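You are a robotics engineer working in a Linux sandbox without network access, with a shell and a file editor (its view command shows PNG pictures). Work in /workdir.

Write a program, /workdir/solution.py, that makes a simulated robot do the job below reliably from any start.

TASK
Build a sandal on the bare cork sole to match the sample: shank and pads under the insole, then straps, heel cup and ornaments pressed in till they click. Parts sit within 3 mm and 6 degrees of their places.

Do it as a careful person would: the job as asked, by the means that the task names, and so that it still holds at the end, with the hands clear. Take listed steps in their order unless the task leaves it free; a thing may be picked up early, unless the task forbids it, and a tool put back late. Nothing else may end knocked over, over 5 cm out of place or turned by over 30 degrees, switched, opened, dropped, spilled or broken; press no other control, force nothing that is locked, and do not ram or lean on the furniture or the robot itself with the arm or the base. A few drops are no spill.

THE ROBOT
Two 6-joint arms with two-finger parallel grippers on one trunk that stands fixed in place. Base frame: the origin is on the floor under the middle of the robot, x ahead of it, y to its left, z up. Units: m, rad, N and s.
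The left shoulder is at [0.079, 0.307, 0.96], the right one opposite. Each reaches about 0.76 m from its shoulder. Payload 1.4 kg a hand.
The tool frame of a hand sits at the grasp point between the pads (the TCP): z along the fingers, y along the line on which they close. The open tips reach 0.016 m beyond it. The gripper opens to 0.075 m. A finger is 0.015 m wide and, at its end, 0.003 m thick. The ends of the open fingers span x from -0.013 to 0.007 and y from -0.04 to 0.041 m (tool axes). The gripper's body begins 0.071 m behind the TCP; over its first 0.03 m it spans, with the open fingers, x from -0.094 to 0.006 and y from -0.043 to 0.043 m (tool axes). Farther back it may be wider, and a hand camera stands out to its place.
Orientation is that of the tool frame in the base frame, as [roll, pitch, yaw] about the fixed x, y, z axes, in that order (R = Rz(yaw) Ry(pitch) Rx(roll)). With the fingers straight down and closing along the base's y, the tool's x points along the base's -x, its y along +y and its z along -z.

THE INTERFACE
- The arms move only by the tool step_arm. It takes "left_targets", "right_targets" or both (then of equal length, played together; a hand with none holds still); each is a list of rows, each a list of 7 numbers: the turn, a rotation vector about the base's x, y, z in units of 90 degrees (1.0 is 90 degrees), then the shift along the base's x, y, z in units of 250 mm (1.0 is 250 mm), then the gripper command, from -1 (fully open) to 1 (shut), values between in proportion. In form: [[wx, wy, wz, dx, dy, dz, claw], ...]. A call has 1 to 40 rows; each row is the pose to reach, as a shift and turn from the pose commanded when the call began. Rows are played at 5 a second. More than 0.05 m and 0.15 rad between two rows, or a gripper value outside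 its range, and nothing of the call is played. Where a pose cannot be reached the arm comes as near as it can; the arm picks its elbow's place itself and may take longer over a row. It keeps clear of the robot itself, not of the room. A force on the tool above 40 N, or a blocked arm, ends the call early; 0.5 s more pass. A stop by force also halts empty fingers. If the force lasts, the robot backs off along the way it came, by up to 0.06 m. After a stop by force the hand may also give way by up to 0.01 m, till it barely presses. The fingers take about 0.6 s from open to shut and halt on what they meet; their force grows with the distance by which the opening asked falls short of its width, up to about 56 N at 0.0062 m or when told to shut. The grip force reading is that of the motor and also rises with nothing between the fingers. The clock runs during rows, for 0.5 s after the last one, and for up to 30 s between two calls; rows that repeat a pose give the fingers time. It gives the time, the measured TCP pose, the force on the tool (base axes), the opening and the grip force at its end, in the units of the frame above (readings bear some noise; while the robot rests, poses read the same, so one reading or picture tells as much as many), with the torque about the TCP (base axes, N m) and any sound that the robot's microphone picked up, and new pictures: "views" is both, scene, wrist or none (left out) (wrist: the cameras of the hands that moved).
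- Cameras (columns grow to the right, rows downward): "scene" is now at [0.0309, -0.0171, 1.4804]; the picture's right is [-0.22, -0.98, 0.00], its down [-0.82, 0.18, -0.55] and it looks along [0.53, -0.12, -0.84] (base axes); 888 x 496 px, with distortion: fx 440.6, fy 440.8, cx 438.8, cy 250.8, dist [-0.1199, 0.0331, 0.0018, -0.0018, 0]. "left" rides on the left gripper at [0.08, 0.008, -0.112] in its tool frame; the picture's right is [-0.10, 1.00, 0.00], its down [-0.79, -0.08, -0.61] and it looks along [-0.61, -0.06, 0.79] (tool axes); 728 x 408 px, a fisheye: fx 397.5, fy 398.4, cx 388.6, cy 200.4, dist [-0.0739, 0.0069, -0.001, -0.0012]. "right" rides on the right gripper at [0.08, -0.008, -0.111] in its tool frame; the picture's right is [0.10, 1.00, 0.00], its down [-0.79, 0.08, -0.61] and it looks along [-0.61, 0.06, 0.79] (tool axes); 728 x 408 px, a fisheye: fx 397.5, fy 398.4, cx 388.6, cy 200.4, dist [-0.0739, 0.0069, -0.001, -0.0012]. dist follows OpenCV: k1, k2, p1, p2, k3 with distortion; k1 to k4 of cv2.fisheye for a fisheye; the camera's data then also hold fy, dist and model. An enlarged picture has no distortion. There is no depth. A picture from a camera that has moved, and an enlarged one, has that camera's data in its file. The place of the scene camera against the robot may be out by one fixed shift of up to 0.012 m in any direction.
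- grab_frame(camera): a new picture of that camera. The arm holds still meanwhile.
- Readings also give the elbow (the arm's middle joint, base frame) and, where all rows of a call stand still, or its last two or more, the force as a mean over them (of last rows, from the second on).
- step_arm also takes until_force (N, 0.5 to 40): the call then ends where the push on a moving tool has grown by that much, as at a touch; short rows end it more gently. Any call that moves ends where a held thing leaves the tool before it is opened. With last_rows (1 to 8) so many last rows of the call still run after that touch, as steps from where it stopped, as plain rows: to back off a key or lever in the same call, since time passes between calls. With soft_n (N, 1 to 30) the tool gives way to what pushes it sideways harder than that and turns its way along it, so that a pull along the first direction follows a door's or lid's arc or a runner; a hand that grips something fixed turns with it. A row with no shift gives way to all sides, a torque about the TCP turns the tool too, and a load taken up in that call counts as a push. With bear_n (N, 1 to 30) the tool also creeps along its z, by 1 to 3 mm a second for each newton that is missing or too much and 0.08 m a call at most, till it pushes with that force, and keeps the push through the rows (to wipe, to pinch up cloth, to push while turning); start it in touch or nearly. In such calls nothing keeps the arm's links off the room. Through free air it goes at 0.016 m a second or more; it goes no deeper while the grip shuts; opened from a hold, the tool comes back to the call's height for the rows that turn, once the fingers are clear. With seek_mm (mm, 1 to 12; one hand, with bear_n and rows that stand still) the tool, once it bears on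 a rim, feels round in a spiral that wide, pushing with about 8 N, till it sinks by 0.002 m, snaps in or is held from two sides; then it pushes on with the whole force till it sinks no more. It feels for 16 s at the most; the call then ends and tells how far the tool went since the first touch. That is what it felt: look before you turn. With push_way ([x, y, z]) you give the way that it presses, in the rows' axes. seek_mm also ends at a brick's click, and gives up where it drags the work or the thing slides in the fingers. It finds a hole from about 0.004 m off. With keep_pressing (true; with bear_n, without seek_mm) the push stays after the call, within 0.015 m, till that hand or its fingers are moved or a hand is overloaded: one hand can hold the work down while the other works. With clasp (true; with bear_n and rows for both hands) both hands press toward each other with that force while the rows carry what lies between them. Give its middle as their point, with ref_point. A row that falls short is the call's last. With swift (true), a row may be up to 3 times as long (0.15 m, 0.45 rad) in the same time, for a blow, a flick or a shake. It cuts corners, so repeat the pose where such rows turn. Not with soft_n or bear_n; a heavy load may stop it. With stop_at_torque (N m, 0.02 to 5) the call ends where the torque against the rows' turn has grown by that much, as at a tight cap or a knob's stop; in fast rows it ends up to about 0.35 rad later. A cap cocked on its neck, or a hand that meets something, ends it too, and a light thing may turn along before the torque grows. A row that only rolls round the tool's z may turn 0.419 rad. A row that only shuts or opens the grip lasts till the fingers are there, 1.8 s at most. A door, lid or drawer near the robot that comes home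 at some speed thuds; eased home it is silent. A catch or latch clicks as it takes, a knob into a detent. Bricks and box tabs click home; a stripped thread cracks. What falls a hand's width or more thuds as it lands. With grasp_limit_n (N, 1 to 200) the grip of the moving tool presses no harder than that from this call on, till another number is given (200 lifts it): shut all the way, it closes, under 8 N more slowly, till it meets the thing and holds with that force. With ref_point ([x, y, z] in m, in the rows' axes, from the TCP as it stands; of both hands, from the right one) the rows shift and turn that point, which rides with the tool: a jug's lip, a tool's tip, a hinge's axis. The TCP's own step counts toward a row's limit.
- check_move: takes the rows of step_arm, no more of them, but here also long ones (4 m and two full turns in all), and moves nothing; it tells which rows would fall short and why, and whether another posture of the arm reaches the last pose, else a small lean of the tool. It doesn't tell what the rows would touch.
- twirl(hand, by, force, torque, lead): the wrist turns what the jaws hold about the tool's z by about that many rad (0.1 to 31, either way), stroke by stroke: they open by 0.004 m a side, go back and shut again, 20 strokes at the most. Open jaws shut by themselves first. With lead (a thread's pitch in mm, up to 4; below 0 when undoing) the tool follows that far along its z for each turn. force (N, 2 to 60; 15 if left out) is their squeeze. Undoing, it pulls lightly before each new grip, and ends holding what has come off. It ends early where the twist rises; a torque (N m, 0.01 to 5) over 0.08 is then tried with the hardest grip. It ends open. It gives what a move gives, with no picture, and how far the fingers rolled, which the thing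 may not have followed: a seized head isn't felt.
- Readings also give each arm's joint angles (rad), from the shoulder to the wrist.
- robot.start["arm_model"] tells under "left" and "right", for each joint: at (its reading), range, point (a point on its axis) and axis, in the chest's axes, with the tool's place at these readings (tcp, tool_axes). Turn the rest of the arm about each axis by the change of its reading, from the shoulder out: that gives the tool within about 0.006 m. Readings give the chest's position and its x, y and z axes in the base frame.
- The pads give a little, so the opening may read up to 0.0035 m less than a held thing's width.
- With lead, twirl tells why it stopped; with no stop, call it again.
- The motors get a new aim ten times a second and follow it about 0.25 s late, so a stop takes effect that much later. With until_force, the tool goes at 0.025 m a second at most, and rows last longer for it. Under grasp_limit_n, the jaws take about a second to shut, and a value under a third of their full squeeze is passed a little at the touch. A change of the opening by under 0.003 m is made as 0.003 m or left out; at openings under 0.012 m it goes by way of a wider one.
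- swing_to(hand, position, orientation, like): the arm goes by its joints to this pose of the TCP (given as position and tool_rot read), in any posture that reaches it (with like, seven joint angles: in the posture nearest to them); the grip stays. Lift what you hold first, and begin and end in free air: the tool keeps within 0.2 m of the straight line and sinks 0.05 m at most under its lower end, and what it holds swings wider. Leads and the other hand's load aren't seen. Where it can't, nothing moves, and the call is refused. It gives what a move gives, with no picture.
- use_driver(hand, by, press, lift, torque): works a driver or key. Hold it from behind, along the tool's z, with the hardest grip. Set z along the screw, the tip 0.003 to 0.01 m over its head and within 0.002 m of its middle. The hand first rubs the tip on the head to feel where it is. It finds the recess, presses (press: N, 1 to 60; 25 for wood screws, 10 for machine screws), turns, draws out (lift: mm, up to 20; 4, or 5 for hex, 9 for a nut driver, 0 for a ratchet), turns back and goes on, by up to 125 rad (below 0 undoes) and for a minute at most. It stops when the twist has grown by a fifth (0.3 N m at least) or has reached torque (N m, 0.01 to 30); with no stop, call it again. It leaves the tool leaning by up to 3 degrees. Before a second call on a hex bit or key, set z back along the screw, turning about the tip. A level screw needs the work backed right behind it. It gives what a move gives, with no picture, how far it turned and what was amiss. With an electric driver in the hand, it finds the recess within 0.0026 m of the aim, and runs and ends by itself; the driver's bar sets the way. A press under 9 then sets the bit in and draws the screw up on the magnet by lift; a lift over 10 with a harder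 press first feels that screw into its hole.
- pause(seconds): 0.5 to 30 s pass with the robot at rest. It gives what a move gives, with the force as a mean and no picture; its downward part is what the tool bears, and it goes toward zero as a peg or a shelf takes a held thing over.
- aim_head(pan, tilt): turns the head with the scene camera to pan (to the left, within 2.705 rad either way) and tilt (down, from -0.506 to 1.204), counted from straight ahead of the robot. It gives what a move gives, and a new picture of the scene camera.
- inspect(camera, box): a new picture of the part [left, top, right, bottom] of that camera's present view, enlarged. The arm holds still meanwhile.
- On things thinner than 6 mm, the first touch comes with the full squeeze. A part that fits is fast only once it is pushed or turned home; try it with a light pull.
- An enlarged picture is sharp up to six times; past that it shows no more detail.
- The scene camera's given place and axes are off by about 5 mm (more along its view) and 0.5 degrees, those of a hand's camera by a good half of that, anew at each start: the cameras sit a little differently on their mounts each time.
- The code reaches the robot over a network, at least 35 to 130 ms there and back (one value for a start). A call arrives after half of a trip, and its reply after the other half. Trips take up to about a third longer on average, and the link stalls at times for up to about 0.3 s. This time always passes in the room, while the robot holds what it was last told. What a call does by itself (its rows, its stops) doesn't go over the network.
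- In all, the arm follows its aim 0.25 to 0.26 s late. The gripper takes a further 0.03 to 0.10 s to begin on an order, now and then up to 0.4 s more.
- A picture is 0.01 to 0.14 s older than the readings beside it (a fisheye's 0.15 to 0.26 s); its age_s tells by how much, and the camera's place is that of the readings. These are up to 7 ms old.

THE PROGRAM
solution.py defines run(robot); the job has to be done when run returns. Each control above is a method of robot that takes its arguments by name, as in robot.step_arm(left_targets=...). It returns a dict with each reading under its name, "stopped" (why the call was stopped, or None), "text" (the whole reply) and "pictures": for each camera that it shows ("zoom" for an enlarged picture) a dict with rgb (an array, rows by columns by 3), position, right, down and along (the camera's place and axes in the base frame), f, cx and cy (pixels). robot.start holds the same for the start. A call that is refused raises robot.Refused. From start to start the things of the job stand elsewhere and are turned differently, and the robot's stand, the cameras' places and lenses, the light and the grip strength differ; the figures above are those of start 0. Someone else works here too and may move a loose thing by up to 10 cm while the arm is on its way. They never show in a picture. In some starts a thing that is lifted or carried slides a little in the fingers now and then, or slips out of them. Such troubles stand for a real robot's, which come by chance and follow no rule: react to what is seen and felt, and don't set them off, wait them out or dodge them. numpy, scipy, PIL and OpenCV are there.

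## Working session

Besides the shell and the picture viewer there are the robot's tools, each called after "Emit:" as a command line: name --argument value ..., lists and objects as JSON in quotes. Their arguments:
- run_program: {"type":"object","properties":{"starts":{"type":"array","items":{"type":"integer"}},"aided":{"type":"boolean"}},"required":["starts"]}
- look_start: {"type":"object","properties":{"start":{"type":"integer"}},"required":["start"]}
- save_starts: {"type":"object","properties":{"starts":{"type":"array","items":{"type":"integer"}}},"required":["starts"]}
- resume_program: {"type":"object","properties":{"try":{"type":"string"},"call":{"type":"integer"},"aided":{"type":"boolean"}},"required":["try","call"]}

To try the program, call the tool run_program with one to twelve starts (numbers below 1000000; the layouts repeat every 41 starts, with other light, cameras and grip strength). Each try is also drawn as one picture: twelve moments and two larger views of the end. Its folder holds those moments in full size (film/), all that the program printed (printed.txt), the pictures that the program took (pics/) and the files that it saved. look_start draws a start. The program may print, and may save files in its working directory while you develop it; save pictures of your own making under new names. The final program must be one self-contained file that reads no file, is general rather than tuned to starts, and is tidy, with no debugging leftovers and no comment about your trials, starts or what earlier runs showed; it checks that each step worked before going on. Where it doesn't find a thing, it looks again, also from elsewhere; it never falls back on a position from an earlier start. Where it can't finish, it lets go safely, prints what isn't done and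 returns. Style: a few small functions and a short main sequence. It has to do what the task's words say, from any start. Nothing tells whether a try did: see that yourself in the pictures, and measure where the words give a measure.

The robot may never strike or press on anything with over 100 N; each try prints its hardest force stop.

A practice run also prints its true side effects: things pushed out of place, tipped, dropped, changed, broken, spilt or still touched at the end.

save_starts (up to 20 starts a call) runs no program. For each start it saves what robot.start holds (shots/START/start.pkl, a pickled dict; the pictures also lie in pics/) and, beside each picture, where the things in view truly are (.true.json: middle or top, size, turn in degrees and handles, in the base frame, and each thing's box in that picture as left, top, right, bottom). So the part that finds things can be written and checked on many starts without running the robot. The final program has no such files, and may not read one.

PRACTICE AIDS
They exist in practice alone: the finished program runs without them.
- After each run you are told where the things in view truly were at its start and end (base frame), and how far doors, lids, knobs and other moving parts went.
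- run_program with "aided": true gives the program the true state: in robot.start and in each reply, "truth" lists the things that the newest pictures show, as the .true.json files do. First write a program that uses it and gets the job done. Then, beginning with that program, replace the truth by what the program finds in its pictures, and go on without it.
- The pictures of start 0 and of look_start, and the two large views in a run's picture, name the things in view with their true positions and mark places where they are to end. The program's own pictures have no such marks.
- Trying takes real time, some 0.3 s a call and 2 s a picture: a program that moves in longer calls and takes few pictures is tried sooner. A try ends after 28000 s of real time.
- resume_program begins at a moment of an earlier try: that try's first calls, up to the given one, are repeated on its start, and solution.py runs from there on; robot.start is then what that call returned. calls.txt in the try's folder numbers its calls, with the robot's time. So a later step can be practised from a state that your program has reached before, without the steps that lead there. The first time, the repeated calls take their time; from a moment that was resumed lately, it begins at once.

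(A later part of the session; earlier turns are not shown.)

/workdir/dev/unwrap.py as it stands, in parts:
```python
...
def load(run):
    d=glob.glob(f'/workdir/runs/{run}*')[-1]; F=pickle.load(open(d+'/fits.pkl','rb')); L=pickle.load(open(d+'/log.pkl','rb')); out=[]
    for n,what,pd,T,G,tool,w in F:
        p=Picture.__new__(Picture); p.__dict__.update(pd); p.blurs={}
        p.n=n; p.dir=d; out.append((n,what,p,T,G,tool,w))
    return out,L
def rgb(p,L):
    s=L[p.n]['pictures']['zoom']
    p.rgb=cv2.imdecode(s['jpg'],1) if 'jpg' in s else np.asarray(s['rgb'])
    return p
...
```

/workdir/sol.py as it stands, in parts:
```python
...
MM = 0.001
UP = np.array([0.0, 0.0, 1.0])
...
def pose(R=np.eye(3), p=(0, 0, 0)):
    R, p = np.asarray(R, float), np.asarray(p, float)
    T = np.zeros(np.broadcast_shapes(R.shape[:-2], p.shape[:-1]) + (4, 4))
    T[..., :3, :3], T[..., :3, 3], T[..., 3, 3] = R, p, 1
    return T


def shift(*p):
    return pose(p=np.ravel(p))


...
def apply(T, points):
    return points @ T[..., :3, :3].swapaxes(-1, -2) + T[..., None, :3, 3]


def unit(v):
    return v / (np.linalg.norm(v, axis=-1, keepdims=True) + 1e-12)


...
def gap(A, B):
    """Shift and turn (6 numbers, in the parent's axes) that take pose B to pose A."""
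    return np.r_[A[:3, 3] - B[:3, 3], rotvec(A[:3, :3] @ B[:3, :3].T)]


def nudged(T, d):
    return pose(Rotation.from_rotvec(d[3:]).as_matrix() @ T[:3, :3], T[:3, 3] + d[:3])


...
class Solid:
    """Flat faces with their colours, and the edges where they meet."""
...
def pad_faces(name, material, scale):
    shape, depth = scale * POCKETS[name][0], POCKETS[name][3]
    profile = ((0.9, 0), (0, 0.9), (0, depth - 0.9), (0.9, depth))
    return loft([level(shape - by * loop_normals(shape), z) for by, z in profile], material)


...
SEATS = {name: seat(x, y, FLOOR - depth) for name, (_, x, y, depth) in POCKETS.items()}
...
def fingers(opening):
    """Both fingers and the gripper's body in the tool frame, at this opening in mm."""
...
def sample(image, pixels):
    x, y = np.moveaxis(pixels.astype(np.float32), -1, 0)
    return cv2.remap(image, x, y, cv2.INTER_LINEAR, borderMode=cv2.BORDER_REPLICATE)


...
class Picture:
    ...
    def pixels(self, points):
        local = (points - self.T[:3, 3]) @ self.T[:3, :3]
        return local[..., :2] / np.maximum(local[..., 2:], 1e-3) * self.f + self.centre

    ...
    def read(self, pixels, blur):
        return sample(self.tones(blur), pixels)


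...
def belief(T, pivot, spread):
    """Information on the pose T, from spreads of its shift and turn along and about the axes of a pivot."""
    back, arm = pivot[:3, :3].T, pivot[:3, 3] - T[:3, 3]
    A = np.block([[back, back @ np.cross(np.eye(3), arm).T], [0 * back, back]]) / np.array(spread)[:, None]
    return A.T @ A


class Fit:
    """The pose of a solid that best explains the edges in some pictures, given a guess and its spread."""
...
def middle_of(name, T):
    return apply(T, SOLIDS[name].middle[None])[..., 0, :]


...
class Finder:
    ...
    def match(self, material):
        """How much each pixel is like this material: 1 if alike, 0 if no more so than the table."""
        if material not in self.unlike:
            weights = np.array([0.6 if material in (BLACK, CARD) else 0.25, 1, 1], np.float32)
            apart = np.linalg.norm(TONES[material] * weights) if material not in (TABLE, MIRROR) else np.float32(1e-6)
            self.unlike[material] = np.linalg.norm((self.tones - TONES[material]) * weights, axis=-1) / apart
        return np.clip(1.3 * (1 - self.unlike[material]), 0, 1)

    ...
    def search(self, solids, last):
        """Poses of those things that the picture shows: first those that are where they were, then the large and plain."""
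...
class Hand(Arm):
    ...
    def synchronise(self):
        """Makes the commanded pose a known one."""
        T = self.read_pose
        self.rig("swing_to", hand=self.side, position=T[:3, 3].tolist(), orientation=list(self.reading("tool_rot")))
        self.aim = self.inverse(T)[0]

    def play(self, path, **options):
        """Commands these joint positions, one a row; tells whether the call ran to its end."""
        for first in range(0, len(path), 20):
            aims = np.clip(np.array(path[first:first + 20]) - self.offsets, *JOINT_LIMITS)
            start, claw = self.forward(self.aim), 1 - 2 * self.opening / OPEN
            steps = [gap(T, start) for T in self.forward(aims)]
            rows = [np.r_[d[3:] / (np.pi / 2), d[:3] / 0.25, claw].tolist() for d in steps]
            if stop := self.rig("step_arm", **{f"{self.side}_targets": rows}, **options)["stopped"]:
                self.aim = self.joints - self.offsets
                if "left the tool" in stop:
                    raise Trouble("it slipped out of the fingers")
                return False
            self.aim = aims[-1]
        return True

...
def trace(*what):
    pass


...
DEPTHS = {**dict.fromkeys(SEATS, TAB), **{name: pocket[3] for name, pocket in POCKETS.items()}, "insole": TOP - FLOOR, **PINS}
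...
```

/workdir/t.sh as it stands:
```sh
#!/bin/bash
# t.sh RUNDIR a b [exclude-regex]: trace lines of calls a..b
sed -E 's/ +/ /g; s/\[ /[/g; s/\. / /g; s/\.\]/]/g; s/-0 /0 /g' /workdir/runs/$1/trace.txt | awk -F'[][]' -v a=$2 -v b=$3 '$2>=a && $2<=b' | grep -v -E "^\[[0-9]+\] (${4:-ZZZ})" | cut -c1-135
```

View /workdir/v/m.png

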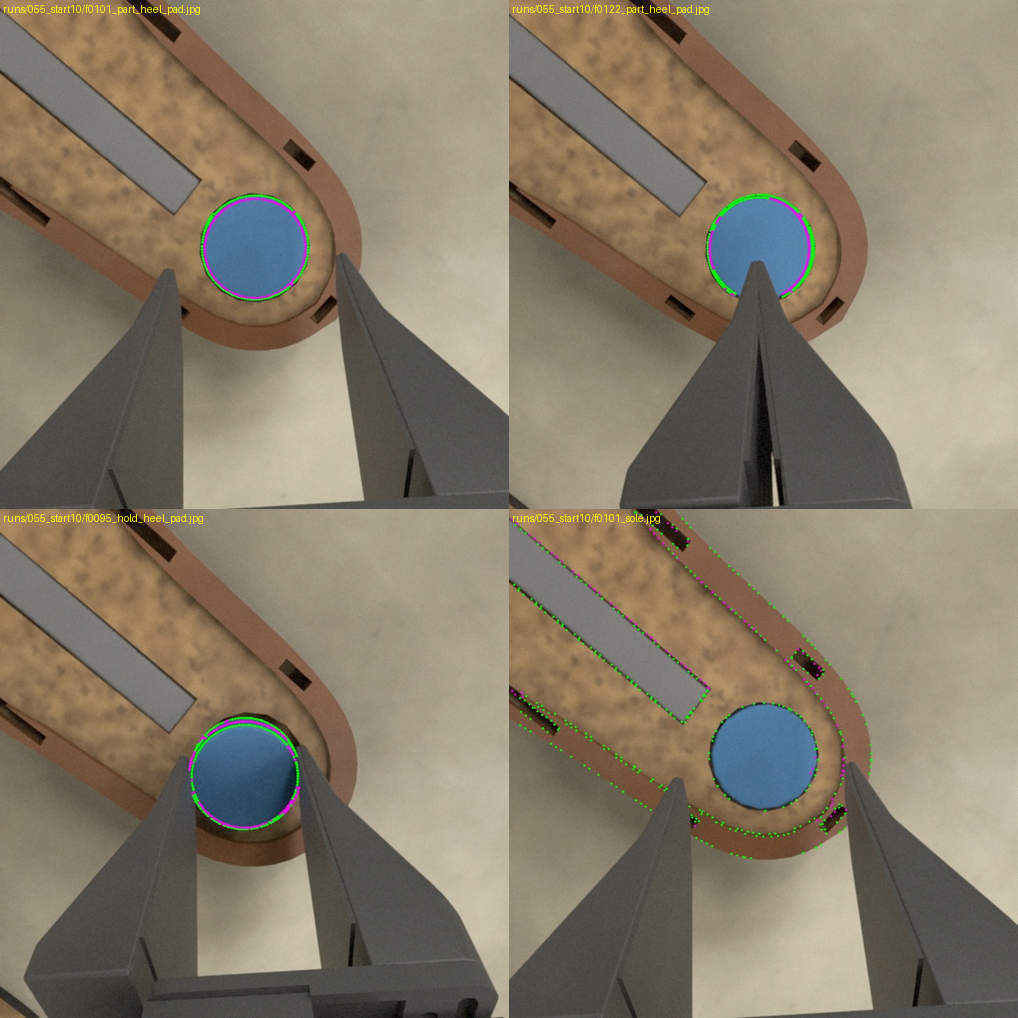

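```bash
cd /workdir; cat dev/unwrap.py dev/t_pad.py | head -70; ls runs | tail -40 | tr '\n' ' '
```

```text
import sys,pickle,glob; sys.path[:0]=['/workdir','/workdir/dev']
from sol import *
from PIL import Image
def load(run):
    d=glob.glob(f'/workdir/runs/{run}*')[-1]; F=pickle.load(open(d+'/fits.pkl','rb')); L=pickle.load(open(d+'/log.pkl','rb')); out=[]
    for n,what,pd,T,G,tool,w in F:
        p=Picture.__new__(Picture); p.__dict__.update(pd); p.blurs={}
        p.n=n; p.dir=d; out.append((n,what,p,T,G,tool,w))
    return out,L
def rgb(p,L):
    s=L[p.n]['pictures']['zoom']
    p.rgb=cv2.imdecode(s['jpg'],1) if 'jpg' in s else np.asarray(s['rgb'])
    return p
if __name__=='__main__':
    F,L=load('037'); print(L[21]['pictures']['zoom'].keys())
    ims=[]
    for n,what,p,T,G,tool,w in F:
        if n in (3,5,11,19,21,25,127,129,133,140,155,157,161) and 'strap' in what:
            name=what.replace('hold ',''); rgb(p,L)
            line=curve(mirrored(ARCHES[name]),2000); nn=normals_of(line); out=line+1.48*nn
            s=np.r_[0,np.cumsum(np.linalg.norm(np.diff(line,axis=0),axis=1))]; s-=s[-1]/2
            S=np.arange(-80,80,0.1); x=np.interp(S,s,out[:,0]); z=np.interp(S,s,out[:,1]); W=SLOTS[name][3]/2+4; Y=np.arange(-W,W,0.1)
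            P=np.stack(np.broadcast_arrays(x[None],Y[:,None],z[None]),-1)*MM
            im=sample(p.rgb,p.pixels(apply(T,P.reshape(-1,3))).reshape(P.shape[:2]+(2,)))
            nx=np.interp(S,s,nn[:,0]); nz=np.interp(S,s,nn[:,1]); eye=(inv(T)@p.T)[:3,3]/MM
            im[:,((eye[0]-x)*nx+(eye[2]-z)*nz)<0]//=4
            for k in range(0,1600,100): im[:6,k]=(0,255,0)
            cv2.putText(im,str(n),(3,30),0,1,(255,255,0)); ims.append(im[:70] if 0 else np.r_[im[:60],im[-60:]])
    cv2.imwrite('/workdir/v/m.png',np.concatenate(ims)[...,::-1])
import sys,re,glob; sys.path[:0]=['/workdir','/workdir/dev']
from unwrap import *
np.set_printoptions(precision=1,suppress=True,linewidth=200)
for d in sorted(glob.glob('/workdir/runs/05[12]*')):
    tr=open(d+'/trace.txt').read().splitlines(); F,L=load(d.split('/')[-1])
    ev=[(int(m[1]),m[2]) for l in tr if (m:=re.match(r'\[(\d+)\] (.*)',l))]
    for name in ('heel pad','forefoot pad'):
        for g in [n for n,t in ev if t.startswith('gripped '+name)]:
            nxt=min([n for n,t in ev if n>g and t.startswith(('gripped','BUILT'))]+[9999])
            t=[(n,t) for n,t in ev if t.startswith('touch') and g<n<nxt]
            if not t: continue
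            st=np.array(re.search(r'stretch \[(.*?)\]',t[0][1])[1].split(),float)*MM
            holds=[f for f in F if f[1]=='hold '+name and g<f[0]<=t[0][0]]
            if not holds: continue
            last=holds[-1]; R=lambda p,X: np.linalg.norm(middle_of(name,X)-p.T[:3,3])
            felt=R(last[2],last[5]@shift(st)@inv(last[5])@last[3]); ray=unit(middle_of(name,last[3])-last[2].T[:3,3])
            n,_,p,T,G,tool,w=holds[0]; rgb(p,L)
            f=Fit([(p,[(fingers(round(w,1)),tool)])],SOLIDS[name],T,belief(T,p.T,[.005,.005,.03,.05,.05,.05]),(16,10,6,4,3,3,3),count=800)
            print(d.split('/')[-1],name[:4],f'elev {np.degrees(np.arcsin(-ray[2])):.0f} w {w:.1f} felt {felt*1e3:.1f} kin {(R(p,G)-felt)*1e3:.1f} first {(R(p,T)-felt)*1e3:.1f} free {(R(p,f.T)-felt)*1e3:.1f} q {f.quality:.2f} last {(R(last[2],last[3])-felt)*1e3:.1f}', 'downs',sum(t.startswith('down') and g<n<nxt for n,t in ev),'strokes',sum(t.startswith('stroke 0.8') and g<n<nxt for n,t in ev))
034_start1 035_start1 036_start1 037_start1 038_start1 039_start1 040_start1 041_start1 042_start1 043_start0 043_start2 044_start2 045_start2 046_start2 047_start3 048_start4 049_start3 050_start3 051_start4 051_start5 051_start6 051_start7 052_start0 052_start1 052_start10 052_start4 052_start6 052_start7 052_start8 052_start9 053_start9 054_start9 055_start0 055_start1 055_start10 055_start2 055_start4 055_start7 055_start8 055_start9 
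```

```bash
cd /workdir; cat > dev/t_pad2.py <<'E'
import sys,re,glob; sys.path[:0]=['/workdir','/workdir/dev']
from unwrap import *
np.set_printoptions(precision=2,suppress=True,linewidth=200)
ims=[]
for d in sorted(glob.glob('/workdir/runs/05[25]*')):
    F,L=load(d.split('/')[-1]); tr=open(d+'/trace.txt').read()
    for name in ('heel pad','forefoot pad'):
        m=re.search(r'\[(\d+)\] BUILT '+name,tr)
        ns=[int(m[1])] if m else []
        for i,(n,what,p,T,G,tool,w) in enumerate(F):
            if what=='part '+name and n in ns:
                S=[f for f in F if f[0]==n and f[1]=='sole'][0][3]; rgb(p,L)
                top=S@SEATS[name]@shift(0,0,8.6*MM)
                g=np.arange(-32,32,0.1); P=np.stack(np.broadcast_arrays(g[None],g[:,None],0.),-1)*MM
                im=sample(p.rgb,p.pixels(apply(top,P.reshape(-1,3))).reshape(P.shape[:2]+(2,))).astype(float)
                c=im[...,2]-im[...,0] if name=='heel pad' else im[...,1]-im[...,0]
                ref=np.percentile(c[220:420,220:420],70); mask=(c>0.35*ref).astype(np.uint8)
                cs=max(cv2.findContours(mask,0,1)[0],key=cv2.contourArea)[:,0]/10
                if name=='heel pad':
                    cs=cv2.convexHull(cs.astype(np.float32))[:,0]; 
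                    ws=[np.ptp(cs@[np.cos(a),np.sin(a)]) for a in np.radians(range(0,180,3))]
                    print(d.split('/')[-1],name,'width',np.percentile(ws,[10,50,90]),'w',w,'elev',round(float(unit(p.T[:3,3]-top[:3,3])[2]),2))
                else: print(d.split('/')[-1],name,np.ptp(cs,axis=0))
                ims.append(cv2.resize(im.astype(np.uint8),(320,320)))
ims=ims[:12]; cv2.imwrite('v/m.png',np.concatenate([np.concatenate(ims[i:i+4],1) for i in (0,4,8)])[...,::-1])
E
python3 dev/t_pad2.py
```

```text
052_start0 heel pad width [34.91 35.33 35.77] w 45.8 elev 0.43
052_start0 forefoot pad [51.5 30.2]
052_start10 heel pad width [35.45 35.64 35.86] w 46.0 elev 0.99
052_start10 forefoot pad [51.9 30.1]
052_start4 heel pad width [35.04 35.42 35.7 ] w 45.8 elev 0.6
052_start4 forefoot pad [51.6 30. ]
052_start6 heel pad width [35.25 35.54 35.71] w 45.6 elev 0.9
052_start6 forefoot pad [51.5 30. ]
052_start7 heel pad width [35.13 35.39 35.66] w 45.699999999999996 elev 0.59
052_start7 forefoot pad [52.  30.7]
052_start8 heel pad width [35.27 35.53 35.77] w 45.900000000000006 elev 0.75
052_start8 forefoot pad [51.2 30.1]
052_start9 heel pad width [34.77 35.38 35.83] w 46.199999999999996 elev 0.45
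052_start9 forefoot pad [51.1 30.1]
055_start0 heel pad width [34.74 35.14 35.72] w 44.699999999999996 elev 0.43
055_start0 forefoot pad [51.8 30.1]
055_start2 heel pad width [35.41 35.66 35.82] w 0.0 elev 0.9
055_start2 forefoot pad [52.1 30.2]
055_start4 heel pad width [35.27 35.55 35.93] w 45.5 elev 0.6
055_start4 forefoot pad [51.6 30.2]
055_start8 heel pad width [35.38 35.62 35.77] w 45.6 elev 0.85
055_start8 forefoot pad [52.1 30. ]
055_start9 heel pad width [35.1  35.48 35.99] w 44.699999999999996 elev 0.56
055_start9 forefoot pad [51.4 30. ]
```

View /workdir/v/m.png

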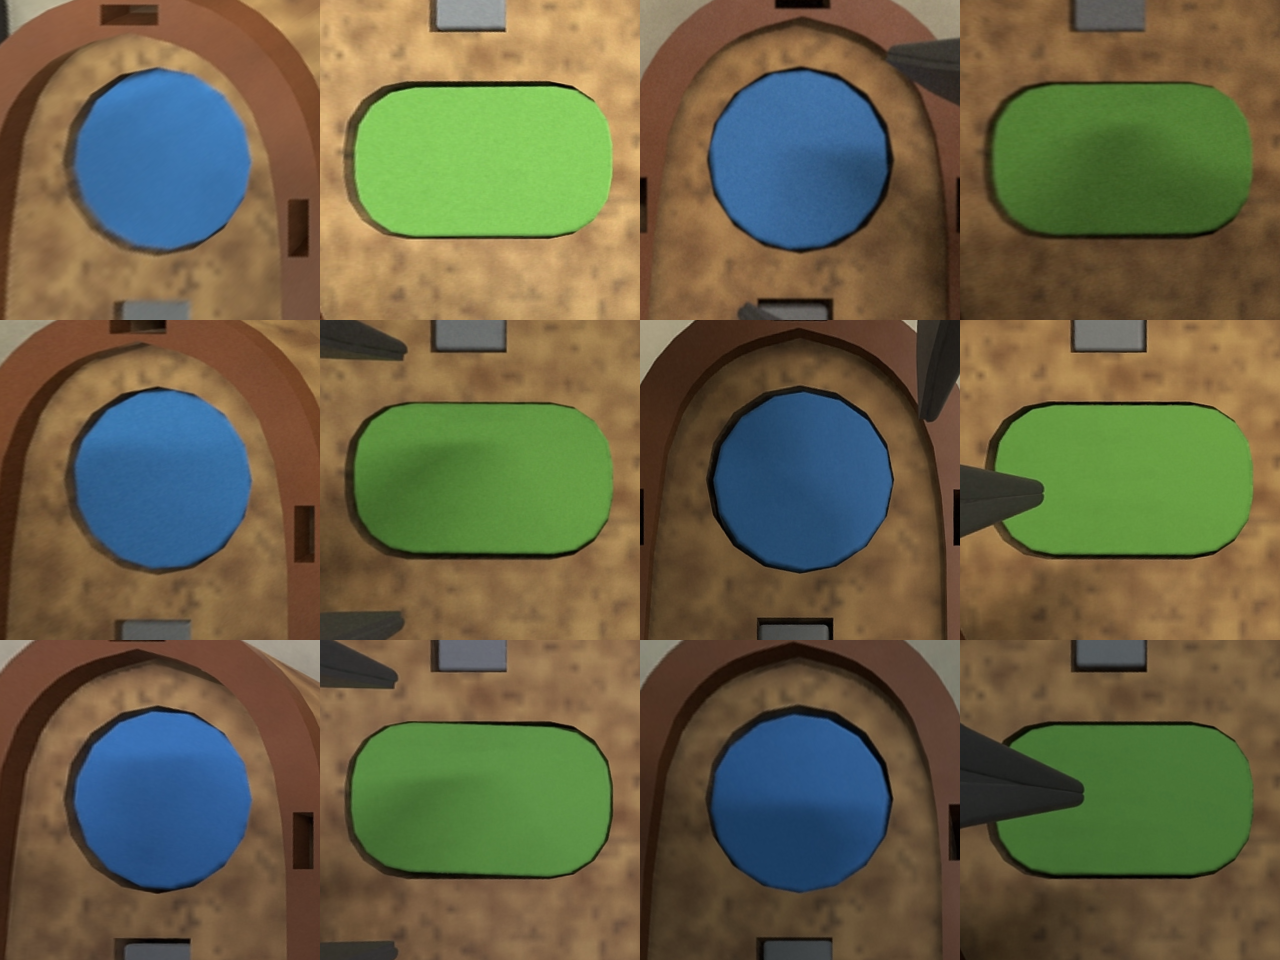

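```bash
cd /workdir; cat dev/t_orn2.py
```

```text
import sys,re,glob; sys.path[:0]=['/workdir','/workdir/dev']
from unwrap import *
np.set_printoptions(precision=1,suppress=True,linewidth=200)
ims=[]
for c in sorted(pickle.load(open('/workdir/v/orn.pkl','rb')),key=lambda c:c['name']):
    name=c['name']; p=c['down'][2]; tool,w=c['down'][5:7]
    T=p.T@c['holds'][-1][1]; others=[(fingers(round(w,1)),tool),(CLOSE_UP[CARRIERS[name]],c['down'][3])]
    f=Fit([(p,others)],SOLIDS[name],T,[.001]*3+[.02]*3,reaches(p,tool,2))
    eye=p.T[:3,3]; foot=apply(f.T,np.array([[0,0,0.003]]))[0]; ray=unit(foot-eye); s=c['seat'][:3,3]
    r=(s-eye)[:2]@ray[:2]/(ray[:2]@ray[:2])
    R=lambda X: np.linalg.norm(apply(X,np.array([[0,0,0.003]]))[0])
    n,_,p,T,G,tool,w=c['first']; out=[]
    for d in (-3,0,3):
        S=shift(unit(T[:3,3]-p.T[:3,3])*d*MM)@T
        f=Fit([(p,[(fingers(round(w,1)),tool)])],SOLIDS[name],S,belief(S,p.T,[.005,.005,.03,.05,.05,.05]),(16,10,6,4,3,3,3),count=800)
        out.append((R(inv(p.T)@f.T)-r)*1e3)
    o=Outline(p,SOLIDS[name],f.T,[(fingers(round(w,1)),tool)],700); im=(255*(p.rgb/255.)**.7).astype(np.uint8); off,pw=o.measure(p,3)
    for x,u,b in zip(o.pixels,off,pw): cv2.circle(im,tuple((x*16).astype(int)),12,(0,255,0) if abs(u)<1.5 and b>.3 else (255,0,255),-1,cv2.LINE_AA,4)
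    m=p.pixels(middle_of(name,f.T)).astype(int); h=200 if name!='buckle' else 330
    ims.append(cv2.resize(cv2.getRectSubPix(im,(2*h,2*h),tuple(map(float,m))),(400,400)))
    print(c['run'][:11],name[:5],np.array(out),f'q {f.quality:.2f} w {w:.1f} ft',(inv(tool)@f.T)[:3,3]*1e3)
cv2.imwrite('/workdir/v/m.png',np.concatenate([np.concatenate(ims[:4],1),np.concatenate(ims[4:8],1)])[...,::-1])
```

```bash
cd /workdir; cat > dev/t_pad3.py <<'E'
import sys,re,glob; sys.path[:0]=['/workdir','/workdir/dev']
from unwrap import *
import sol
np.set_printoptions(precision=1,suppress=True,linewidth=200)
FULL={'heel pad':Solid(pad_faces('heel pad',BLUE,1)),'forefoot pad':Solid(pad_faces('forefoot pad',GREEN,1))}
for d in sorted(glob.glob('/workdir/runs/05[25]*')):
    tr=open(d+'/trace.txt').read().splitlines(); F,L=load(d.split('/')[-1])
    ev=[(int(m[1]),m[2]) for l in tr if (m:=re.match(r'\[(\d+)\] (.*)',l))]
    for name in FULL:
        for g in [n for n,t in ev if t.startswith('gripped '+name)][:2]:
            nxt=min([n for n,t in ev if n>g and t.startswith(('gripped','BUILT','TROUBLE'))]+[9999])
            holds=[f for f in F if f[1]=='hold '+name and g<f[0]<nxt]; rs=[]; wides=[]
            for n,t in ev:
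                if g<n<nxt and t.startswith('aim') and (m:=re.search(r'TRUE \[(.*?)\]',t)):
                    S=[f for f in F if f[0]==n and f[1]=='sole'][0]
                    mid=middle_of(name,S[3]@SEATS[name])+(np.array(m[1].split(),float)+UP*DEPTHS[name])*MM
                    rs.append(np.linalg.norm(mid-S[2].T[:3,3])); wides.append([f for f in holds if f[0]==n][0] if any(f[0]==n for f in holds) else None)
            if not rs: continue
            out=[]
            for h in (holds[0],[w for w in wides if w][-1]):
                n,_,p,T,G,tool,w=h; rgb(p,L)
                f=Fit([(p,[(fingers(round(w,1)),tool)])],FULL[name],T,belief(T,p.T,[.005,.005,.03,.05,.05,.05]),(10,6,4,3,3,3),count=800)
                out.append((np.linalg.norm(middle_of(name,f.T)-p.T[:3,3])-np.mean(rs))*1e3)
            n,_,p,T,G,tool,w=holds[0]
            print(d.split('/')[-1],name[:4],f'true {np.mean(rs)*1e3:.1f}±{np.std(rs)*1e3:.1f} free tight/wide',np.array(out),f'kin {(np.linalg.norm(middle_of(name,G)-p.T[:3,3])-np.mean(rs))*1e3:.1f} w {w:.1f}')
E
python3 dev/t_pad3.py | sort -k2,2
```

```text
052_start0 fore true 154.8±0.2 free tight/wide [ 2.3 -1.2] kin -1.6 w 28.1
052_start0 heel true 151.3±0.1 free tight/wide [1.9 2. ] kin -1.4 w 33.9Traceback (most recent call last):
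  File "/workdir/dev/t_pad3.py", line 15, in <module>
    S=[f for f in F if f[0]==n and f[1]=='sole'][0]
      ~~~~~~~~~~~~~~~~~~~~~~~~~~~~~~~~~~~~~~~~~~^^^
IndexError: list index out of range
```

```bash
cd /workdir; sed -i "s/S=\[f for f in F if f\[0\]==n and f\[1\]=='sole'\]\[0\]/S=([f for f in F if f[0]==n and f[1]=='sole']+[None])[0]\n                    if S is None: continue/" dev/t_pad3.py; python3 dev/t_pad3.py | sort -k2,2
```

```text
052_start0 fore true 154.8±0.2 free tight/wide [ 2.3 -1.2] kin -1.6 w 28.1
052_start10 fore true 153.8±0.0 free tight/wide [ 2.9 -0.6] kin -1.5 w 28.1
052_start4 fore true 150.2±0.2 free tight/wide [2.9 0.1] kin -0.3 w 28.3
052_start6 fore true 150.0±0.3 free tight/wide [2.7 0.3] kin -0.8 w 28.3
052_start7 fore true 150.5±0.1 free tight/wide [3.4 1.3] kin -0.5 w 28.1
052_start9 fore true 158.2±0.3 free tight/wide [4.  1.1] kin -0.7 w 28.3
055_start0 fore true 154.3±0.2 free tight/wide [2.9 0.4] kin -1.3 w 28.1
052_start0 heel true 151.3±0.1 free tight/wide [1.9 2. ] kin -1.4 w 33.9
052_start10 heel true 151.9±0.2 free tight/wide [ 1.5 -1. ] kin 0.7 w 33.9
052_start4 heel true 148.2±0.2 free tight/wide [2.4 1.7] kin -0.8 w 33.8
052_start6 heel true 149.4±0.0 free tight/wide [3.8 3.5] kin -0.2 w 33.6
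052_start7 heel true 149.7±0.2 free tight/wide [4.1 3.7] kin -0.3 w 33.8
052_start8 heel true 152.8±0.4 free tight/wide [5. 1.] kin 0.3 w 33.8
052_start9 heel true 159.5±0.0 free tight/wide [4.  4.1] kin -2.1 w 33.3
055_start0 heel true 151.1±0.1 free tight/wide [3.2 3. ] kin -2.9 w 33.9
055_start1 heel true 150.9±3.1 free tight/wide [6.3 5.5] kin 5.0 w 33.5Traceback (most recent call last):
  File "/workdir/dev/t_pad3.py", line 21, in <module>
    for h in (holds[0],[w for w in wides if w][-1]):
              ~~~~~^^^
IndexError: list index out of range
```

```bash
cd /workdir; ./t.sh 055_start9 280 368 'sole|sample|sign|stand' | head -90
```

```text
[281] wide strap l q 0.98 n 241 [-2.1 -2 0.4 0.2 -0.3 -0.1]
[282] at grasp [1.6 -1.2 1.4 -0.5 -5.4 0.6]
[283] at grasp [-0.9 -1.2 0.9 -4.1 1.8 -6 ]
[284] gripped wide strap 33.5 33.900001999962086 30.0
[286] hold wide strap l q 0.87 n 564 [0.1 0 0 -0.3 0.1 -0.2]
[288] hold wide strap l q 0.84 n 562 [0.1 -0.1 0 0 -0.1 0 ]
[288] aim [-0.6 1.8 -9.2 -0.1 0.3 -0.1] miss 2.0 tilt 0.8 TRUE [0.8 -2 9.4] yaw 0.0 tilt 0
[290] hold wide strap l q 0.85 n 564 [0 0 0 0 0.1 0 ]
[290] aim [0.3 1.5 -3 0.2 -0.1 0.2] miss 1.6 tilt 0.2 TRUE [-0.2 -1 3.4] yaw -1.0 tilt 0
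[292] hold wide strap l q 0.80 n 562 [0 0 0 0 0 0]
[292] aim [-0.9 0.9 -2.5 0.1 0.2 0.2] miss 0.6 tilt 0.1 TRUE [0.8 -1 2.4] yaw 0.0 tilt 0
[293] landed [-0.7 0.8 0.2 0.1 0.2 -0.1]
[295] down [-0.5 0.3 -6.3 0.2 0.4 -0.2] TRUE [-0.7 0 -7.6] yaw 1.0 tilt 1
[297] pressed 12 [-1.7 -0.3 -1.7 -0.1 0.7 -0.2] [1.0, -0.7, 11.6] 0 TRUE [-0.7 0 0.9] yaw 1.0 tilt 0
[298] pressed 19 [-3.9 -0.8 -4.7 0 1.2 -0.4] [-1.6, 0.8, 16.2] 0 TRUE [-0.7 0 0.9] yaw 1.0 tilt 0
[299] pressed 24 [-5.7 0.6 -8.1 0.1 1.7 -0.4] [-0.3, -0.7, 22.7] 0 TRUE [-0.7 0 0.9] yaw 1.0 tilt 0
[300] pressed 28 [-0.6 -0.5 0.1 -0.2 0.1 0 ] [-1.1, 1.3, 6.3] 1 TRUE [-0.7 0 -0.1] yaw 1.0 tilt 0
[304] BUILT wide strap TRUE [0.3 0 -0.1] yaw 1.0 tilt 0
[304] CHECKPOINT wide strap t 582.0 wall 584
[308] instep strap r q 0.93 n 427 [5.9 -5 -2.6 -0.6 0.3 2.1]
[308] buckle r q 0.67 n 354 [6.3 1.4 -1.2 0.1 0.4 1.8]
[308] small stud r q 0.65 n 370 [-4 -8.2 -0.7 0 0 0.1]
[310] instep strap r q 0.87 n 398 [0.1 1.2 1.2 0.5 0.2 0 ]
[311] at grasp [3.3 -0.4 2.8 2.6 -8.5 -0.8]
[312] at grasp [-1.1 0.8 -0.5 -0.3 1.8 1 ]
[313] gripped instep strap 2.5 3.65823004790701 33.9
[315] hold instep strap r q 0.97 n 491 [0.6 -0.2 -0.3 1 -0.3 0.3]
[318] hold instep strap r q 0.98 n 484 [0 0 -0.2 0.1 0.4 0 ]
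[319] put down [0.9 0.7 0.8 13 4.3 -1.6]
[327] instep strap l q 0.92 n 303 [-1.6 -5.7 1.1 -0.4 0 -0.4]
[327] heel cup l q 0.73 n 354 [-6.6 -13.6 0.4 -2.7 1.3 -1 ]
[327] large stud l q 0.73 n 343 [-7.1 -5.7 1.6 -0.3 -0.1 0.2]
[329] instep strap l q 0.83 n 339 [1.3 -0.6 2.2 -0.5 -0.3 0 ]
[331] instep strap l q 0.83 n 339 [1.4 2 -0.5 0.1 0.1 0.2]
[333] instep strap l q 0.75 n 385 [-2.1 -1.8 0.1 -0.1 0.1 -0.4]
[335] instep strap l q 0.77 n 390 [0.4 0.1 0 -0.1 -0.1 0 ]
[337] instep strap l q 0.77 n 389 [1.1 1.5 0.2 0.1 0.1 0.2]
[337] TROUBLE the hand does not get to the instep strap
[339] heel cup l q 0.97 n 300 [2.2 7.5 4 -2.1 0.5 0.8]
[339] large stud l q 0.98 n 397 [1.4 1.5 2.9 -0.3 -0.4 -0.3]
[339] scan [36.5 -5.8 74 ] {'instep strap': array([377., -23., 756])}
[341] instep strap l q 0.86 n 318 [0.2 -0.8 1.1 -0.6 -0.2 -0.1]
[341] heel cup l q 0.79 n 323 [-1.5 -9.5 -0.1 -2.1 1.1 -0.2]
[341] large stud l q 0.65 n 296 [0.3 -3.3 1.2 -0.2 0 0.1]
[343] instep strap l q 0.73 n 333 [1.1 1.3 1.2 -0.1 0 0.1]
[345] instep strap l q 0.71 n 332 [-0.3 -0.3 0.2 -0.1 0 -0.1]
[347] instep strap l q 0.74 n 327 [2.7 0.5 1 -0.8 0 2.7]
[349] instep strap l q 0.80 n 324 [-3.5 -1.5 -0.9 0.8 0 -2.5]
[351] instep strap l q 0.78 n 325 [0 0.2 0.3 0 0 -0.2]
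[351] TROUBLE the hand does not get to the instep strap
[353] heel cup l q 0.96 n 300 [1.2 7.9 4.2 -2.1 0.3 0.2]
[353] large stud l q 0.97 n 396 [0.4 3.1 2.2 -0.3 -0.3 0 ]
[353] scan [36.5 -5.9 74 ] {'instep strap': array([377., -23., 756])}
[355] instep strap l q 0.89 n 322 [-1.7 0.7 1.4 -0.6 0.1 0 ]
[355] heel cup l q 0.68 n 365 [-3.1 -7.7 -0.5 -1.9 1.4 -0.3]
[355] large stud l q 0.72 n 339 [-1.4 0.8 1 -0.4 0 -0.4]
[357] instep strap l q 0.78 n 292 [-0.3 -0.2 1.3 -0.5 0.1 2.3]
[359] instep strap l q 0.72 n 305 [1.3 1 0.3 -0.6 0 2.1]
[361] instep strap l q 0.75 n 313 [-0.9 0.5 -0.5 0.4 -0.1 -0.3]
[363] instep strap l q 0.71 n 313 [0.2 1.2 0.4 -0.2 0 1.2]
[365] instep strap l q 0.75 n 317 [-1.8 1.5 -0.5 0.2 0 0.6]
[365] TROUBLE the hand does not get to the instep strap
[367] heel cup l q 0.97 n 295 [2.7 5.3 4.4 -2.2 0.3 0.3]
[367] large stud l q 0.97 n 396 [1.7 -1.8 2.1 -0.3 -0.2 0.2]
[367] scan [36.5 -5.4 74 ] {'instep strap': array([371., -16., 756])}
```

```bash
cd /workdir; cat dev/logrig.py; python3 - <<'E'
import sys,pickle; sys.path[:0]=['.','dev']
import numpy as np
np.set_printoptions(precision=3,suppress=True,linewidth=200)
for run,ns in (('055_start9',(299,300,301,302)),('055_start0',(595,596,597))):
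    L=pickle.load(open(f'runs/{run}/log.pkl','rb'))
    for n in ns:
        e=L[n]; print(run,n,[k for k in e if k not in ('truth',)] if n==299 else ''); print(e['text'][:900].replace('\n',' | ') if n in (300,596) else e['text'][:0]); 
        for k in ('left_position','right_position','left_joint angles','right_joint angles'):
            if k.startswith('left' if run.endswith('9') else 'right'): print('  ',k,e.get(k))
E
```

```text
import sys,time,pickle; sys.path[:0]=['/workdir','/workdir/dev']
import numpy as np
np.set_printoptions(precision=2,suppress=True,linewidth=200)
class Logged:
    """wraps robot; keeps every call"""
    def __init__(s,robot):
        s._r=robot; s.start=robot.start; s.Refused=robot.Refused; s.log=[dict(robot.start,n=0,call='start',args={})]; s.notes=[]
    def __getattr__(s,name):
        def f(**k):
            t=time.time(); r=getattr(s._r,name)(**k)
            e={kk:v for kk,v in r.items() if kk!='arm_model'}; e.update(call=name,args=k,n=len(s.log),wall=time.time()-t); s.log.append(e); return r
        return f
    def save(s):
        import cv2
        for e in s.log:
            if e.get('pictures'): e['pictures']={k:dict(v,rgb=None,jpg=cv2.imencode('.jpg',np.asarray(v['rgb']),[1,97,cv2.IMWRITE_JPEG_SAMPLING_FACTOR,cv2.IMWRITE_JPEG_SAMPLING_FACTOR_444])[1]) for k,v in e['pictures'].items()}
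        pickle.dump(s.log,open('log.pkl','wb'))
055_start9 299 ['stopped', 'text', 'time_s', 'left_position', 'left_tool_rot', 'left_ft_force', 'left_mean force', 'left_moment', 'left_width', 'left_finger_force', 'left_joint angles', 'left_elbow', 'right_position', 'right_tool_rot', 'right_ft_force', 'right_mean force', 'right_moment', 'right_width', 'right_finger_force', 'right_joint angles', 'right_elbow', "left joints allow a turn about the tool's z of", 'chest position', 'chest axes', 'head pan, tilt', 'pictures', 'call', 'args', 'n', 'wall']

   left_position [0.5183, -0.0052, 0.8186]
   left_joint angles [0.628, 0.956, 0.0, 1.098, 0.642, 1.841, 0.541]
055_start9 300 
time_s: 576.2 | left_position: [0.5233, -0.0064, 0.827] | left_tool_rot: [-3.115, 0.544, 3.131] | left_ft_force: [-1.1, 1.3, 6.3] | left_mean force: [1.38, -0.48, 23.8] | left_moment: [0.06, 0.21, 0.03] | left_width: 0.0335 | left_finger_force: 30.4 | left_joint angles: [0.628, 0.942, 0.0, 1.098, 0.63, 1.854, 0.543] | left_elbow: [0.249, 0.163, 1.115] | right_position: [0.1059, -0.4068, 1.0337] | right_tool_rot: [-3.099, 0.186, 2.009] | right_ft_force: [-0.1, 0.1, -0.2] | right_mean force: [-0.47, 0.35, -0.26] | right_moment: [-0.01, -0.02, 0.02] | right_width: 0.0182 | right_finger_force: 0.1 | right_joint angles: [-1.11, -0.555, 0.0, 1.986, 1.525, 1.616, 0.023] | right_elbow: [0.007, -0.1929, 1.1841] | left joints allow a turn about the tool's z of: [2.618, -1.396] | chest position: [-0.0002, 0.0001, 0.9601] | chest axes: [[1.0, 0.0, 0.0001], [0.0, 1.0, 0.0], [-0.0001, 0.0, 1.0]] | head pan, tilt: [0.0, 1.0] | heard: snap | stops so
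   left_position [0.5233, -0.0064, 0.827]
   left_joint angles [0.628, 0.942, 0.0, 1.098, 0.63, 1.854, 0.543]
055_start9 301 

   left_position [0.5231, -0.0066, 0.8268]
   left_joint angles [0.628, 0.944, 0.0, 1.093, 0.634, 1.852, 0.543]
055_start9 302 

   left_position [0.5233, -0.0065, 0.8275]
   left_joint angles [0.628, 0.944, 0.0, 1.093, 0.634, 1.854, 0.543]
055_start0 595 

   right_position [0.5596, -0.2136, 0.8139]
   right_joint angles [0.187, 0.923, 0.0, 1.141, 0.768, 1.662, 0.175]
055_start0 596 
time_s: 1127.5 | left_position: [0.1225, 0.4197, 1.0313] | left_tool_rot: [3.134, 0.267, -2.075] | left_ft_force: [0.3, -0.1, -0.7] | left_mean force: [0.25, -0.18, 0.53] | left_moment: [-0.01, 0.01, 0.0] | left_width: 0.0168 | left_finger_force: 0.0 | left_joint angles: [-1.082, -0.562, 0.0, 2.002, 1.435, 1.574, -0.014] | left_elbow: [0.0028, 0.193, 1.1832] | right_position: [0.5645, -0.2135, 0.8217] | right_tool_rot: [-3.11, 0.347, 3.141] | right_ft_force: [0.0, 0.1, 5.8] | right_mean force: [0.48, -0.02, 28.17] | right_moment: [-0.01, 0.02, 0.02] | right_width: 0.0125 | right_finger_force: 56.6 | right_joint angles: [0.185, 0.909, 0.0, 1.138, 0.757, 1.665, 0.175] | right_elbow: [0.2839, -0.2579, 1.1218] | right joints allow a turn about the tool's z of: [1.92, -2.269] | chest position: [-0.0001, 0.0001, 0.9602] | chest axes: [[1.0, 0.0, 0.0001], [0.0, 1.0, -0.0001], [-0.0001, 0.0001, 1.0]] | head pan, tilt: [-0.002, 0.998] | stop
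   right_position [0.5645, -0.2135, 0.8217]
   right_joint angles [0.185, 0.909, 0.0, 1.138, 0.757, 1.665, 0.175]
055_start0 597 

   right_position [0.5646, -0.213, 0.8217]
   right_joint angles [0.187, 0.909, 0.0, 1.138, 0.757, 1.665, 0.176]
```

```bash
cd /workdir; python3 - <<'E'
import sys,pickle; sys.path[:0]=['.','dev']
import numpy as np
from sol import *
np.set_printoptions(precision=1,suppress=True,linewidth=200)
U=np.array([1e3]*3+[57.3]*3)
for run,side,stop,ns in (('055_start9','left',300,range(296,340)),('055_start0','right',596,range(592,612))):
    L=pickle.load(open(f'runs/{run}/log.pkl','rb'))
    print(L[stop]['text'][900:].replace('\n',' | ')[:900])
    rp=lambda e: pose(Rotation.from_euler('xyz',e[side+'_tool_rot']).as_matrix(),e[side+'_position'])
    C=None
    for n,e in enumerate(L[:max(ns)]):
        if e['call']=='swing_to' and e['args']['hand']==side: C=pose(Rotation.from_euler('xyz',e['args']['orientation']).as_matrix(),e['args']['position'])
        if e['call']=='step_arm' and side+'_targets' in e['args']:
            r=np.array(e['args'][side+'_targets'][-1]); C=nudged(C,np.r_[r[3:6]*.25,r[:3]*np.pi/2])
            if n in ns: print(n,'cmd-meas',gap(C,rp(e))*U,e['stopped'])
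            if e['stopped']: C=rp(e)
E
```

```text
 far: 1 | stopped in row 5 (left hand): the arm was blocked; the commanded pose is now the measured one
296 cmd-meas [-12.6   7.9 -16.1   2.1   3.5  -0.1] None
297 cmd-meas [-38.3  22.7 -55.    5.5   9.9  -0.5] None
298 cmd-meas [-62.9  38.3 -81.5   8.7  15.7  -0.6] None
299 cmd-meas [-81.2  48.5 -96.8  10.8  19.8  -0.7] None
300 cmd-meas [-102.7   59.2 -118.7   13.    25.1   -1. ] stopped in row 5 (left hand): the arm was blocked; the commanded pose is now the measured one
301 cmd-meas [-4.2  3.7 -7.7  1.1  1.4 -0. ] None
302 cmd-meas [ 1.3 -0.6  2.2 -0.1 -0.2  0.1] None
303 cmd-meas [ 1.5  0.   1.9 -0.1 -0.3  0.1] None
304 cmd-meas [ 5.4 -2.9 14.8 -0.9 -1.9  0.1] None
305 cmd-meas [ 2.4 -2.1  9.8  0.4 -1.2  0.7] None
306 cmd-meas [ 4.6  1.1 10.1  0.6 -0.7  0.6] None
325 cmd-meas [10.6 -3.2 10.9 -2.1 -0.3 -0.3] None
326 cmd-meas [ 5.8 -1.9 10.3 -1.2  1.1  0. ] None
328 cmd-meas [ 4.4 -1.3 10.2 -1.1  1.2 -0.1] None
330 cmd-meas [ 7.9 -1.  12.2 -1.8  1.  -0. ] None
332 cmd-meas [ 3.4 -0.6  9.5 -1.2  1.4 -0.1] None
334 cmd-meas [ 5.   0.9  9.9 -1.1  1.4 -0. ] None
336 cmd-meas [ 6.3  1.   9.8 -1.2  1.   0. ] None
338 cmd-meas [ 7.  -1.4 12.9 -0.9  1.2  0.4] None
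s so far: 1 | stopped in row 5 (right hand): the arm was blocked; the commanded pose is now the measured one
592 cmd-meas [-32.5  -4.2 -44.8  -1.5   8.1  -0. ] None
593 cmd-meas [-54.2  -7.3 -67.6  -2.1  13.   -0. ] None
594 cmd-meas [-68.  -10.3 -81.   -2.6  16.1  -0.1] None
595 cmd-meas [-80.5 -12.3 -91.3  -2.8  18.7  -0.1] None
596 cmd-meas [ -99.3  -14.6 -110.4   -3.4   23.1   -0.1] stopped in row 5 (right hand): the arm was blocked; the commanded pose is now the measured one
597 cmd-meas [-4.9  0.  -8.6 -0.2  1.4 -0. ] None
598 cmd-meas [-0.   0.2  0.8  0.  -0.2  0. ] None
599 cmd-meas [-0.   0.1  0.8  0.  -0.2  0. ] None
600 cmd-meas [ 7.2  1.  13.9  0.3 -2.1  0. ] None
602 cmd-meas [ 9.7  0.6 15.5 -1.7 -0.6 -0.3] None
603 cmd-meas [ 6.5 -1.7 15.4 -1.5 -0.2 -0.4] None
604 cmd-meas [ 6.   0.6 13.4 -2.1  0.2 -0.2] None
606 cmd-meas [ 7.6 -0.3 10.9 -2.   0.8 -0.4] None
607 cmd-meas [ 9.3 -0.9 22.4 -1.7 -1.  -0.5] None
608 cmd-meas [ 7.6  1.  16.2 -2.  -0.1 -0.3] None
610 cmd-meas [ 8.1  0.8 16.6 -2.1  0.1 -0.3] None
```

```bash
cd /workdir; cat dev/res.py; cat > solution.py <<'E'
import sys; sys.path[:0]=['/workdir','/workdir/dev']
from sol import *
def run(robot):
    r=robot.start
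    def show(t,r): print(t,r['time_s'],r['left_position'],r['left_tool_rot'],r['left_ft_force'],r['left_joint angles'],r['left_width'],r['left_finger_force'],r['stopped'] if 'stopped' in r else '')
    show('start',r)
    r=robot.swing_to(hand='left',position=r['left_position'],orientation=r['left_tool_rot']); show('swung',r); print(r['text'][-400:])
    r=robot.step_arm(left_targets=[[0,0,0,0,0,0,-0.2]]*2); show('open',r)
    r=robot.step_arm(left_targets=[[0,0,0,0,0,0.04,-0.2]]*3); show('up',r)
    r=robot.swing_to(hand='left',position=r['left_position'],orientation=r['left_tool_rot']); show('swung',r); print(r['text'][-400:])
E
./t.sh 055_start0 520 602 'sole|sample|sign|stand' | tail -60
```

```text
import sys
run,n=sys.argv[1:3]; body=sys.argv[3] if len(sys.argv)>3 else 'for name in loose(b): build(b,name)'
open('/workdir/solution.py','w').write(f'''import sys; sys.path[:0]=['/workdir','/workdir/dev']
from harness import *
def run(robot):
    h=H(robot)
    try:
        b=h.restore('/workdir/runs/{run}/state{n}.pkl')
        {body}
    except Trouble as t: print('STOP',t)
    finally:
        for n in SEATS: h.say('END',n,h.true_seat(n))
        h.R.save()
''')
[522] hold heel cup r q 0.74 n 572 [-0.1 -0.2 0 -0.2 0 0 ]
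[522] aim [1.3 -1.8 -4.9 -0.6 0.2 0 ] miss 3.0 tilt 0.3 TRUE [-0.8 -0.2 4.4] yaw 2.0 tilt 3
[524] hold heel cup r q 0.76 n 571 [0 0.1 0 0.1 0 0 ]
[524] aim [-2.5 -2 -5.7 -0.6 1.2 -0.1] miss 1.5 tilt 0.5 TRUE [2.2 -1.2 5.4] yaw 2.0 tilt 3
[526] hold heel cup r q 0.75 n 572 [0 0 0 0 0 0]
[526] aim [-2.8 -0.7 -5.4 -0.4 1.2 0.2] miss 1.5 tilt 0.6 TRUE [2.2 -1.2 5.4] yaw 2.0 tilt 3
[528] hold heel cup r q 0.80 n 568 [0 0 0 0 0 0]
[528] aim [0.7 -1 -4.6 -0.5 0.4 -0.1] miss 2.1 tilt 0.4 TRUE [-0.8 -1.2 4.4] yaw 2.0 tilt 2
[530] hold heel cup r q 0.77 n 570 [0 0 0 0.1 0 0 ]
[530] aim [-0.9 -0.7 -4.4 -0.4 0.8 0 ] miss 0.4 tilt 0.5 TRUE [1.2 -2.2 4.4] yaw 2.0 tilt 3
[531] landed [0.3 0.1 1.5 0.3 -0.6 0 ]
[533] down [-0.4 -1.4 0.8 -0.1 0.1 0 ] TRUE [-0.8 -3.2 1.4] yaw 2.0 tilt 2
[536] hold heel cup r q 0.74 n 570 [0 -0.1 0 -0.2 0 0 ]
[536] aim [-1.1 0.8 -5.9 -0.4 0.7 0 ] miss 1.7 tilt 0.6 TRUE [0.2 -2.2 5.4] yaw 2.0 tilt 3
[538] hold heel cup r q 0.77 n 574 [0 0 0 0.1 0 0 ]
[538] aim [0.1 0.5 -6.6 -1.5 0.8 -1.5] miss 3.4 tilt 1.9 TRUE [0.2 -2.2 5.4] yaw 2.0 tilt 3
[540] hold heel cup r q 0.78 n 571 [0 0.1 0 0 0.1 0 ]
[540] aim [-1.7 -0.6 -5.2 -0.2 0.6 0.1] miss 0.3 tilt 0.1 TRUE [1.2 -0.2 5.4] yaw 1.0 tilt 2
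[541] landed [0.9 -0.2 -1.5 0.2 0 -0.1]
[543] down [0.4 0.1 -4.2 -0.1 0.5 -0.9] TRUE [-0.8 -0.2 -4.6] yaw 1.0 tilt 1
[545] pressed 12 [-3 -0.8 -1.1 -0.4 1.1 -0.6] [1.4, 0.8, 13.5] 0 TRUE [-0.1 0.8 0.9] yaw 0.0 tilt 1
[546] pressed 19 [-5.8 -1.5 -4.7 -0.6 1.7 -0.5] [2.0, 2.5, 17.6] 1 TRUE [-0.1 0.8 0.9] yaw 0.0 tilt 1
[550] BUILT heel cup TRUE [-1.1 0.8 -0.1] yaw 0.0 tilt 0
[550] CHECKPOINT heel cup t 1047.2 wall 1087
[552] small stud r q 0.96 n 368 [5.2 0.4 -3.2 0 0.1 -0.9]
[554] small stud r q 0.00 n 368 [-2.3 -3.9 -0.1 0 0 0 ]
[554] TROUBLE the small stud is not where it was
[557] large stud r q 0.00 n 0 [0 0 0 0 0 0]
[557] scan [44.5 -22.6 74 ] {}
[571] small stud r q 0.90 n 370 [-0.4 -0.2 -0.3 0 0.1 -0.2]
[573] small stud r q 0.92 n 365 [0.5 2.3 -2.2 -0.5 0.2 1.2]
[575] felt small stud [-0.1 0.2 1.7] [-0.8, -0.7, 3.6]
[578] at grasp [0.8 0.6 0.9 2.3 -4.4 0.6]
[579] gripped small stud 12.8 14.00000013051193 27.2
[581] hold small stud r q 0.88 n 469 [0 0.8 -1.4 0.4 0.8 0 ]
[583] hold small stud r q 0.89 n 465 [0.3 0 0.4 0.2 -2.3 0 ]
[583] carrier r q 0.90 n 360 [-0.3 -0.1 0.5 0 0.5 0.5]
[583] aim [0.7 -6.6 -12 -0.4 2.7 -0.5] miss 7.3 tilt 2.8 TRUE [-1.9 7.2 14.8] yaw -57.0 tilt 179
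[585] hold small stud r q 0.84 n 469 [0.2 0 -0.7 0.1 0.7 0 ]
[585] carrier r q 0.88 n 321 [-0.3 0 0.5 0.1 0.5 0.5]
[585] aim [0.1 1.3 -3.8 -0.2 -0.5 0.1] miss 2.0 tilt 0.9 TRUE [0.1 -0.8 6.8] yaw -57.0 tilt 178
[587] hold small stud r q 0.84 n 472 [0.5 0.1 -0.5 0.1 0.2 0 ]
[587] carrier r q 0.90 n 324 [-0.2 0 0.6 0.1 0.4 0.5]
[587] aim [-1.6 0.4 -4 -0.5 -0.4 -0.1] miss 0.7 tilt 1.2 TRUE [1.1 0.2 6.8] yaw -57.0 tilt 178
[588] landed [-0.8 -0.6 -3.2 0.3 1.2 0.1]
[590] carrier r q 0.86 n 325 [-0.3 0 0.6 0 0.5 0.4]
[590] down [-0.5 -1.1 -3.1 0.3 0.1 0.1] TRUE [-0.9 -0.8 -0.2] yaw -57.0 tilt 179
[592] pressed 12 [-1.1 -1.1 0 0.3 0.4 0.1] [-3.1, -0.9, 10.2] 0 TRUE [-0.9 -0.8 5.4] yaw -57.0 tilt 179
[593] pressed 19 [-1.4 -1.4 -1.5 0.1 0.5 0.1] [0.8, 0.4, 18.8] 0 TRUE [-0.9 -0.8 5.4] yaw -57.0 tilt 179
[594] pressed 24 [-4 -1.1 -4 0 1.1 0.2] [-0.5, -0.7, 21.5] 0 TRUE [-0.9 -0.8 5.4] yaw -57.0 tilt 179
[595] pressed 28 [-5.1 -1.3 -5.6 -0.2 1.4 0.2] [-1.2, -0.1, 26.1] 0 TRUE [-0.9 -0.8 5.4] yaw -57.0 tilt 179
[596] pressed 32 [-0.1 -1.2 1.9 0 -0.1 0.1] [0.0, 0.1, 5.8] 0 TRUE [-0.9 -0.8 5.4] yaw -57.0 tilt 179
[601] carrier r q 0.90 n 376 [-0.3 0 0.5 0.2 0.6 0.5]
[601] home 0.17555670636975665
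[601] part small stud r q 0.31 n 369 [0.8 -1 3.5 -6.4 -10.3 0.8]
[601] TROUBLE the small stud is not at its place
```

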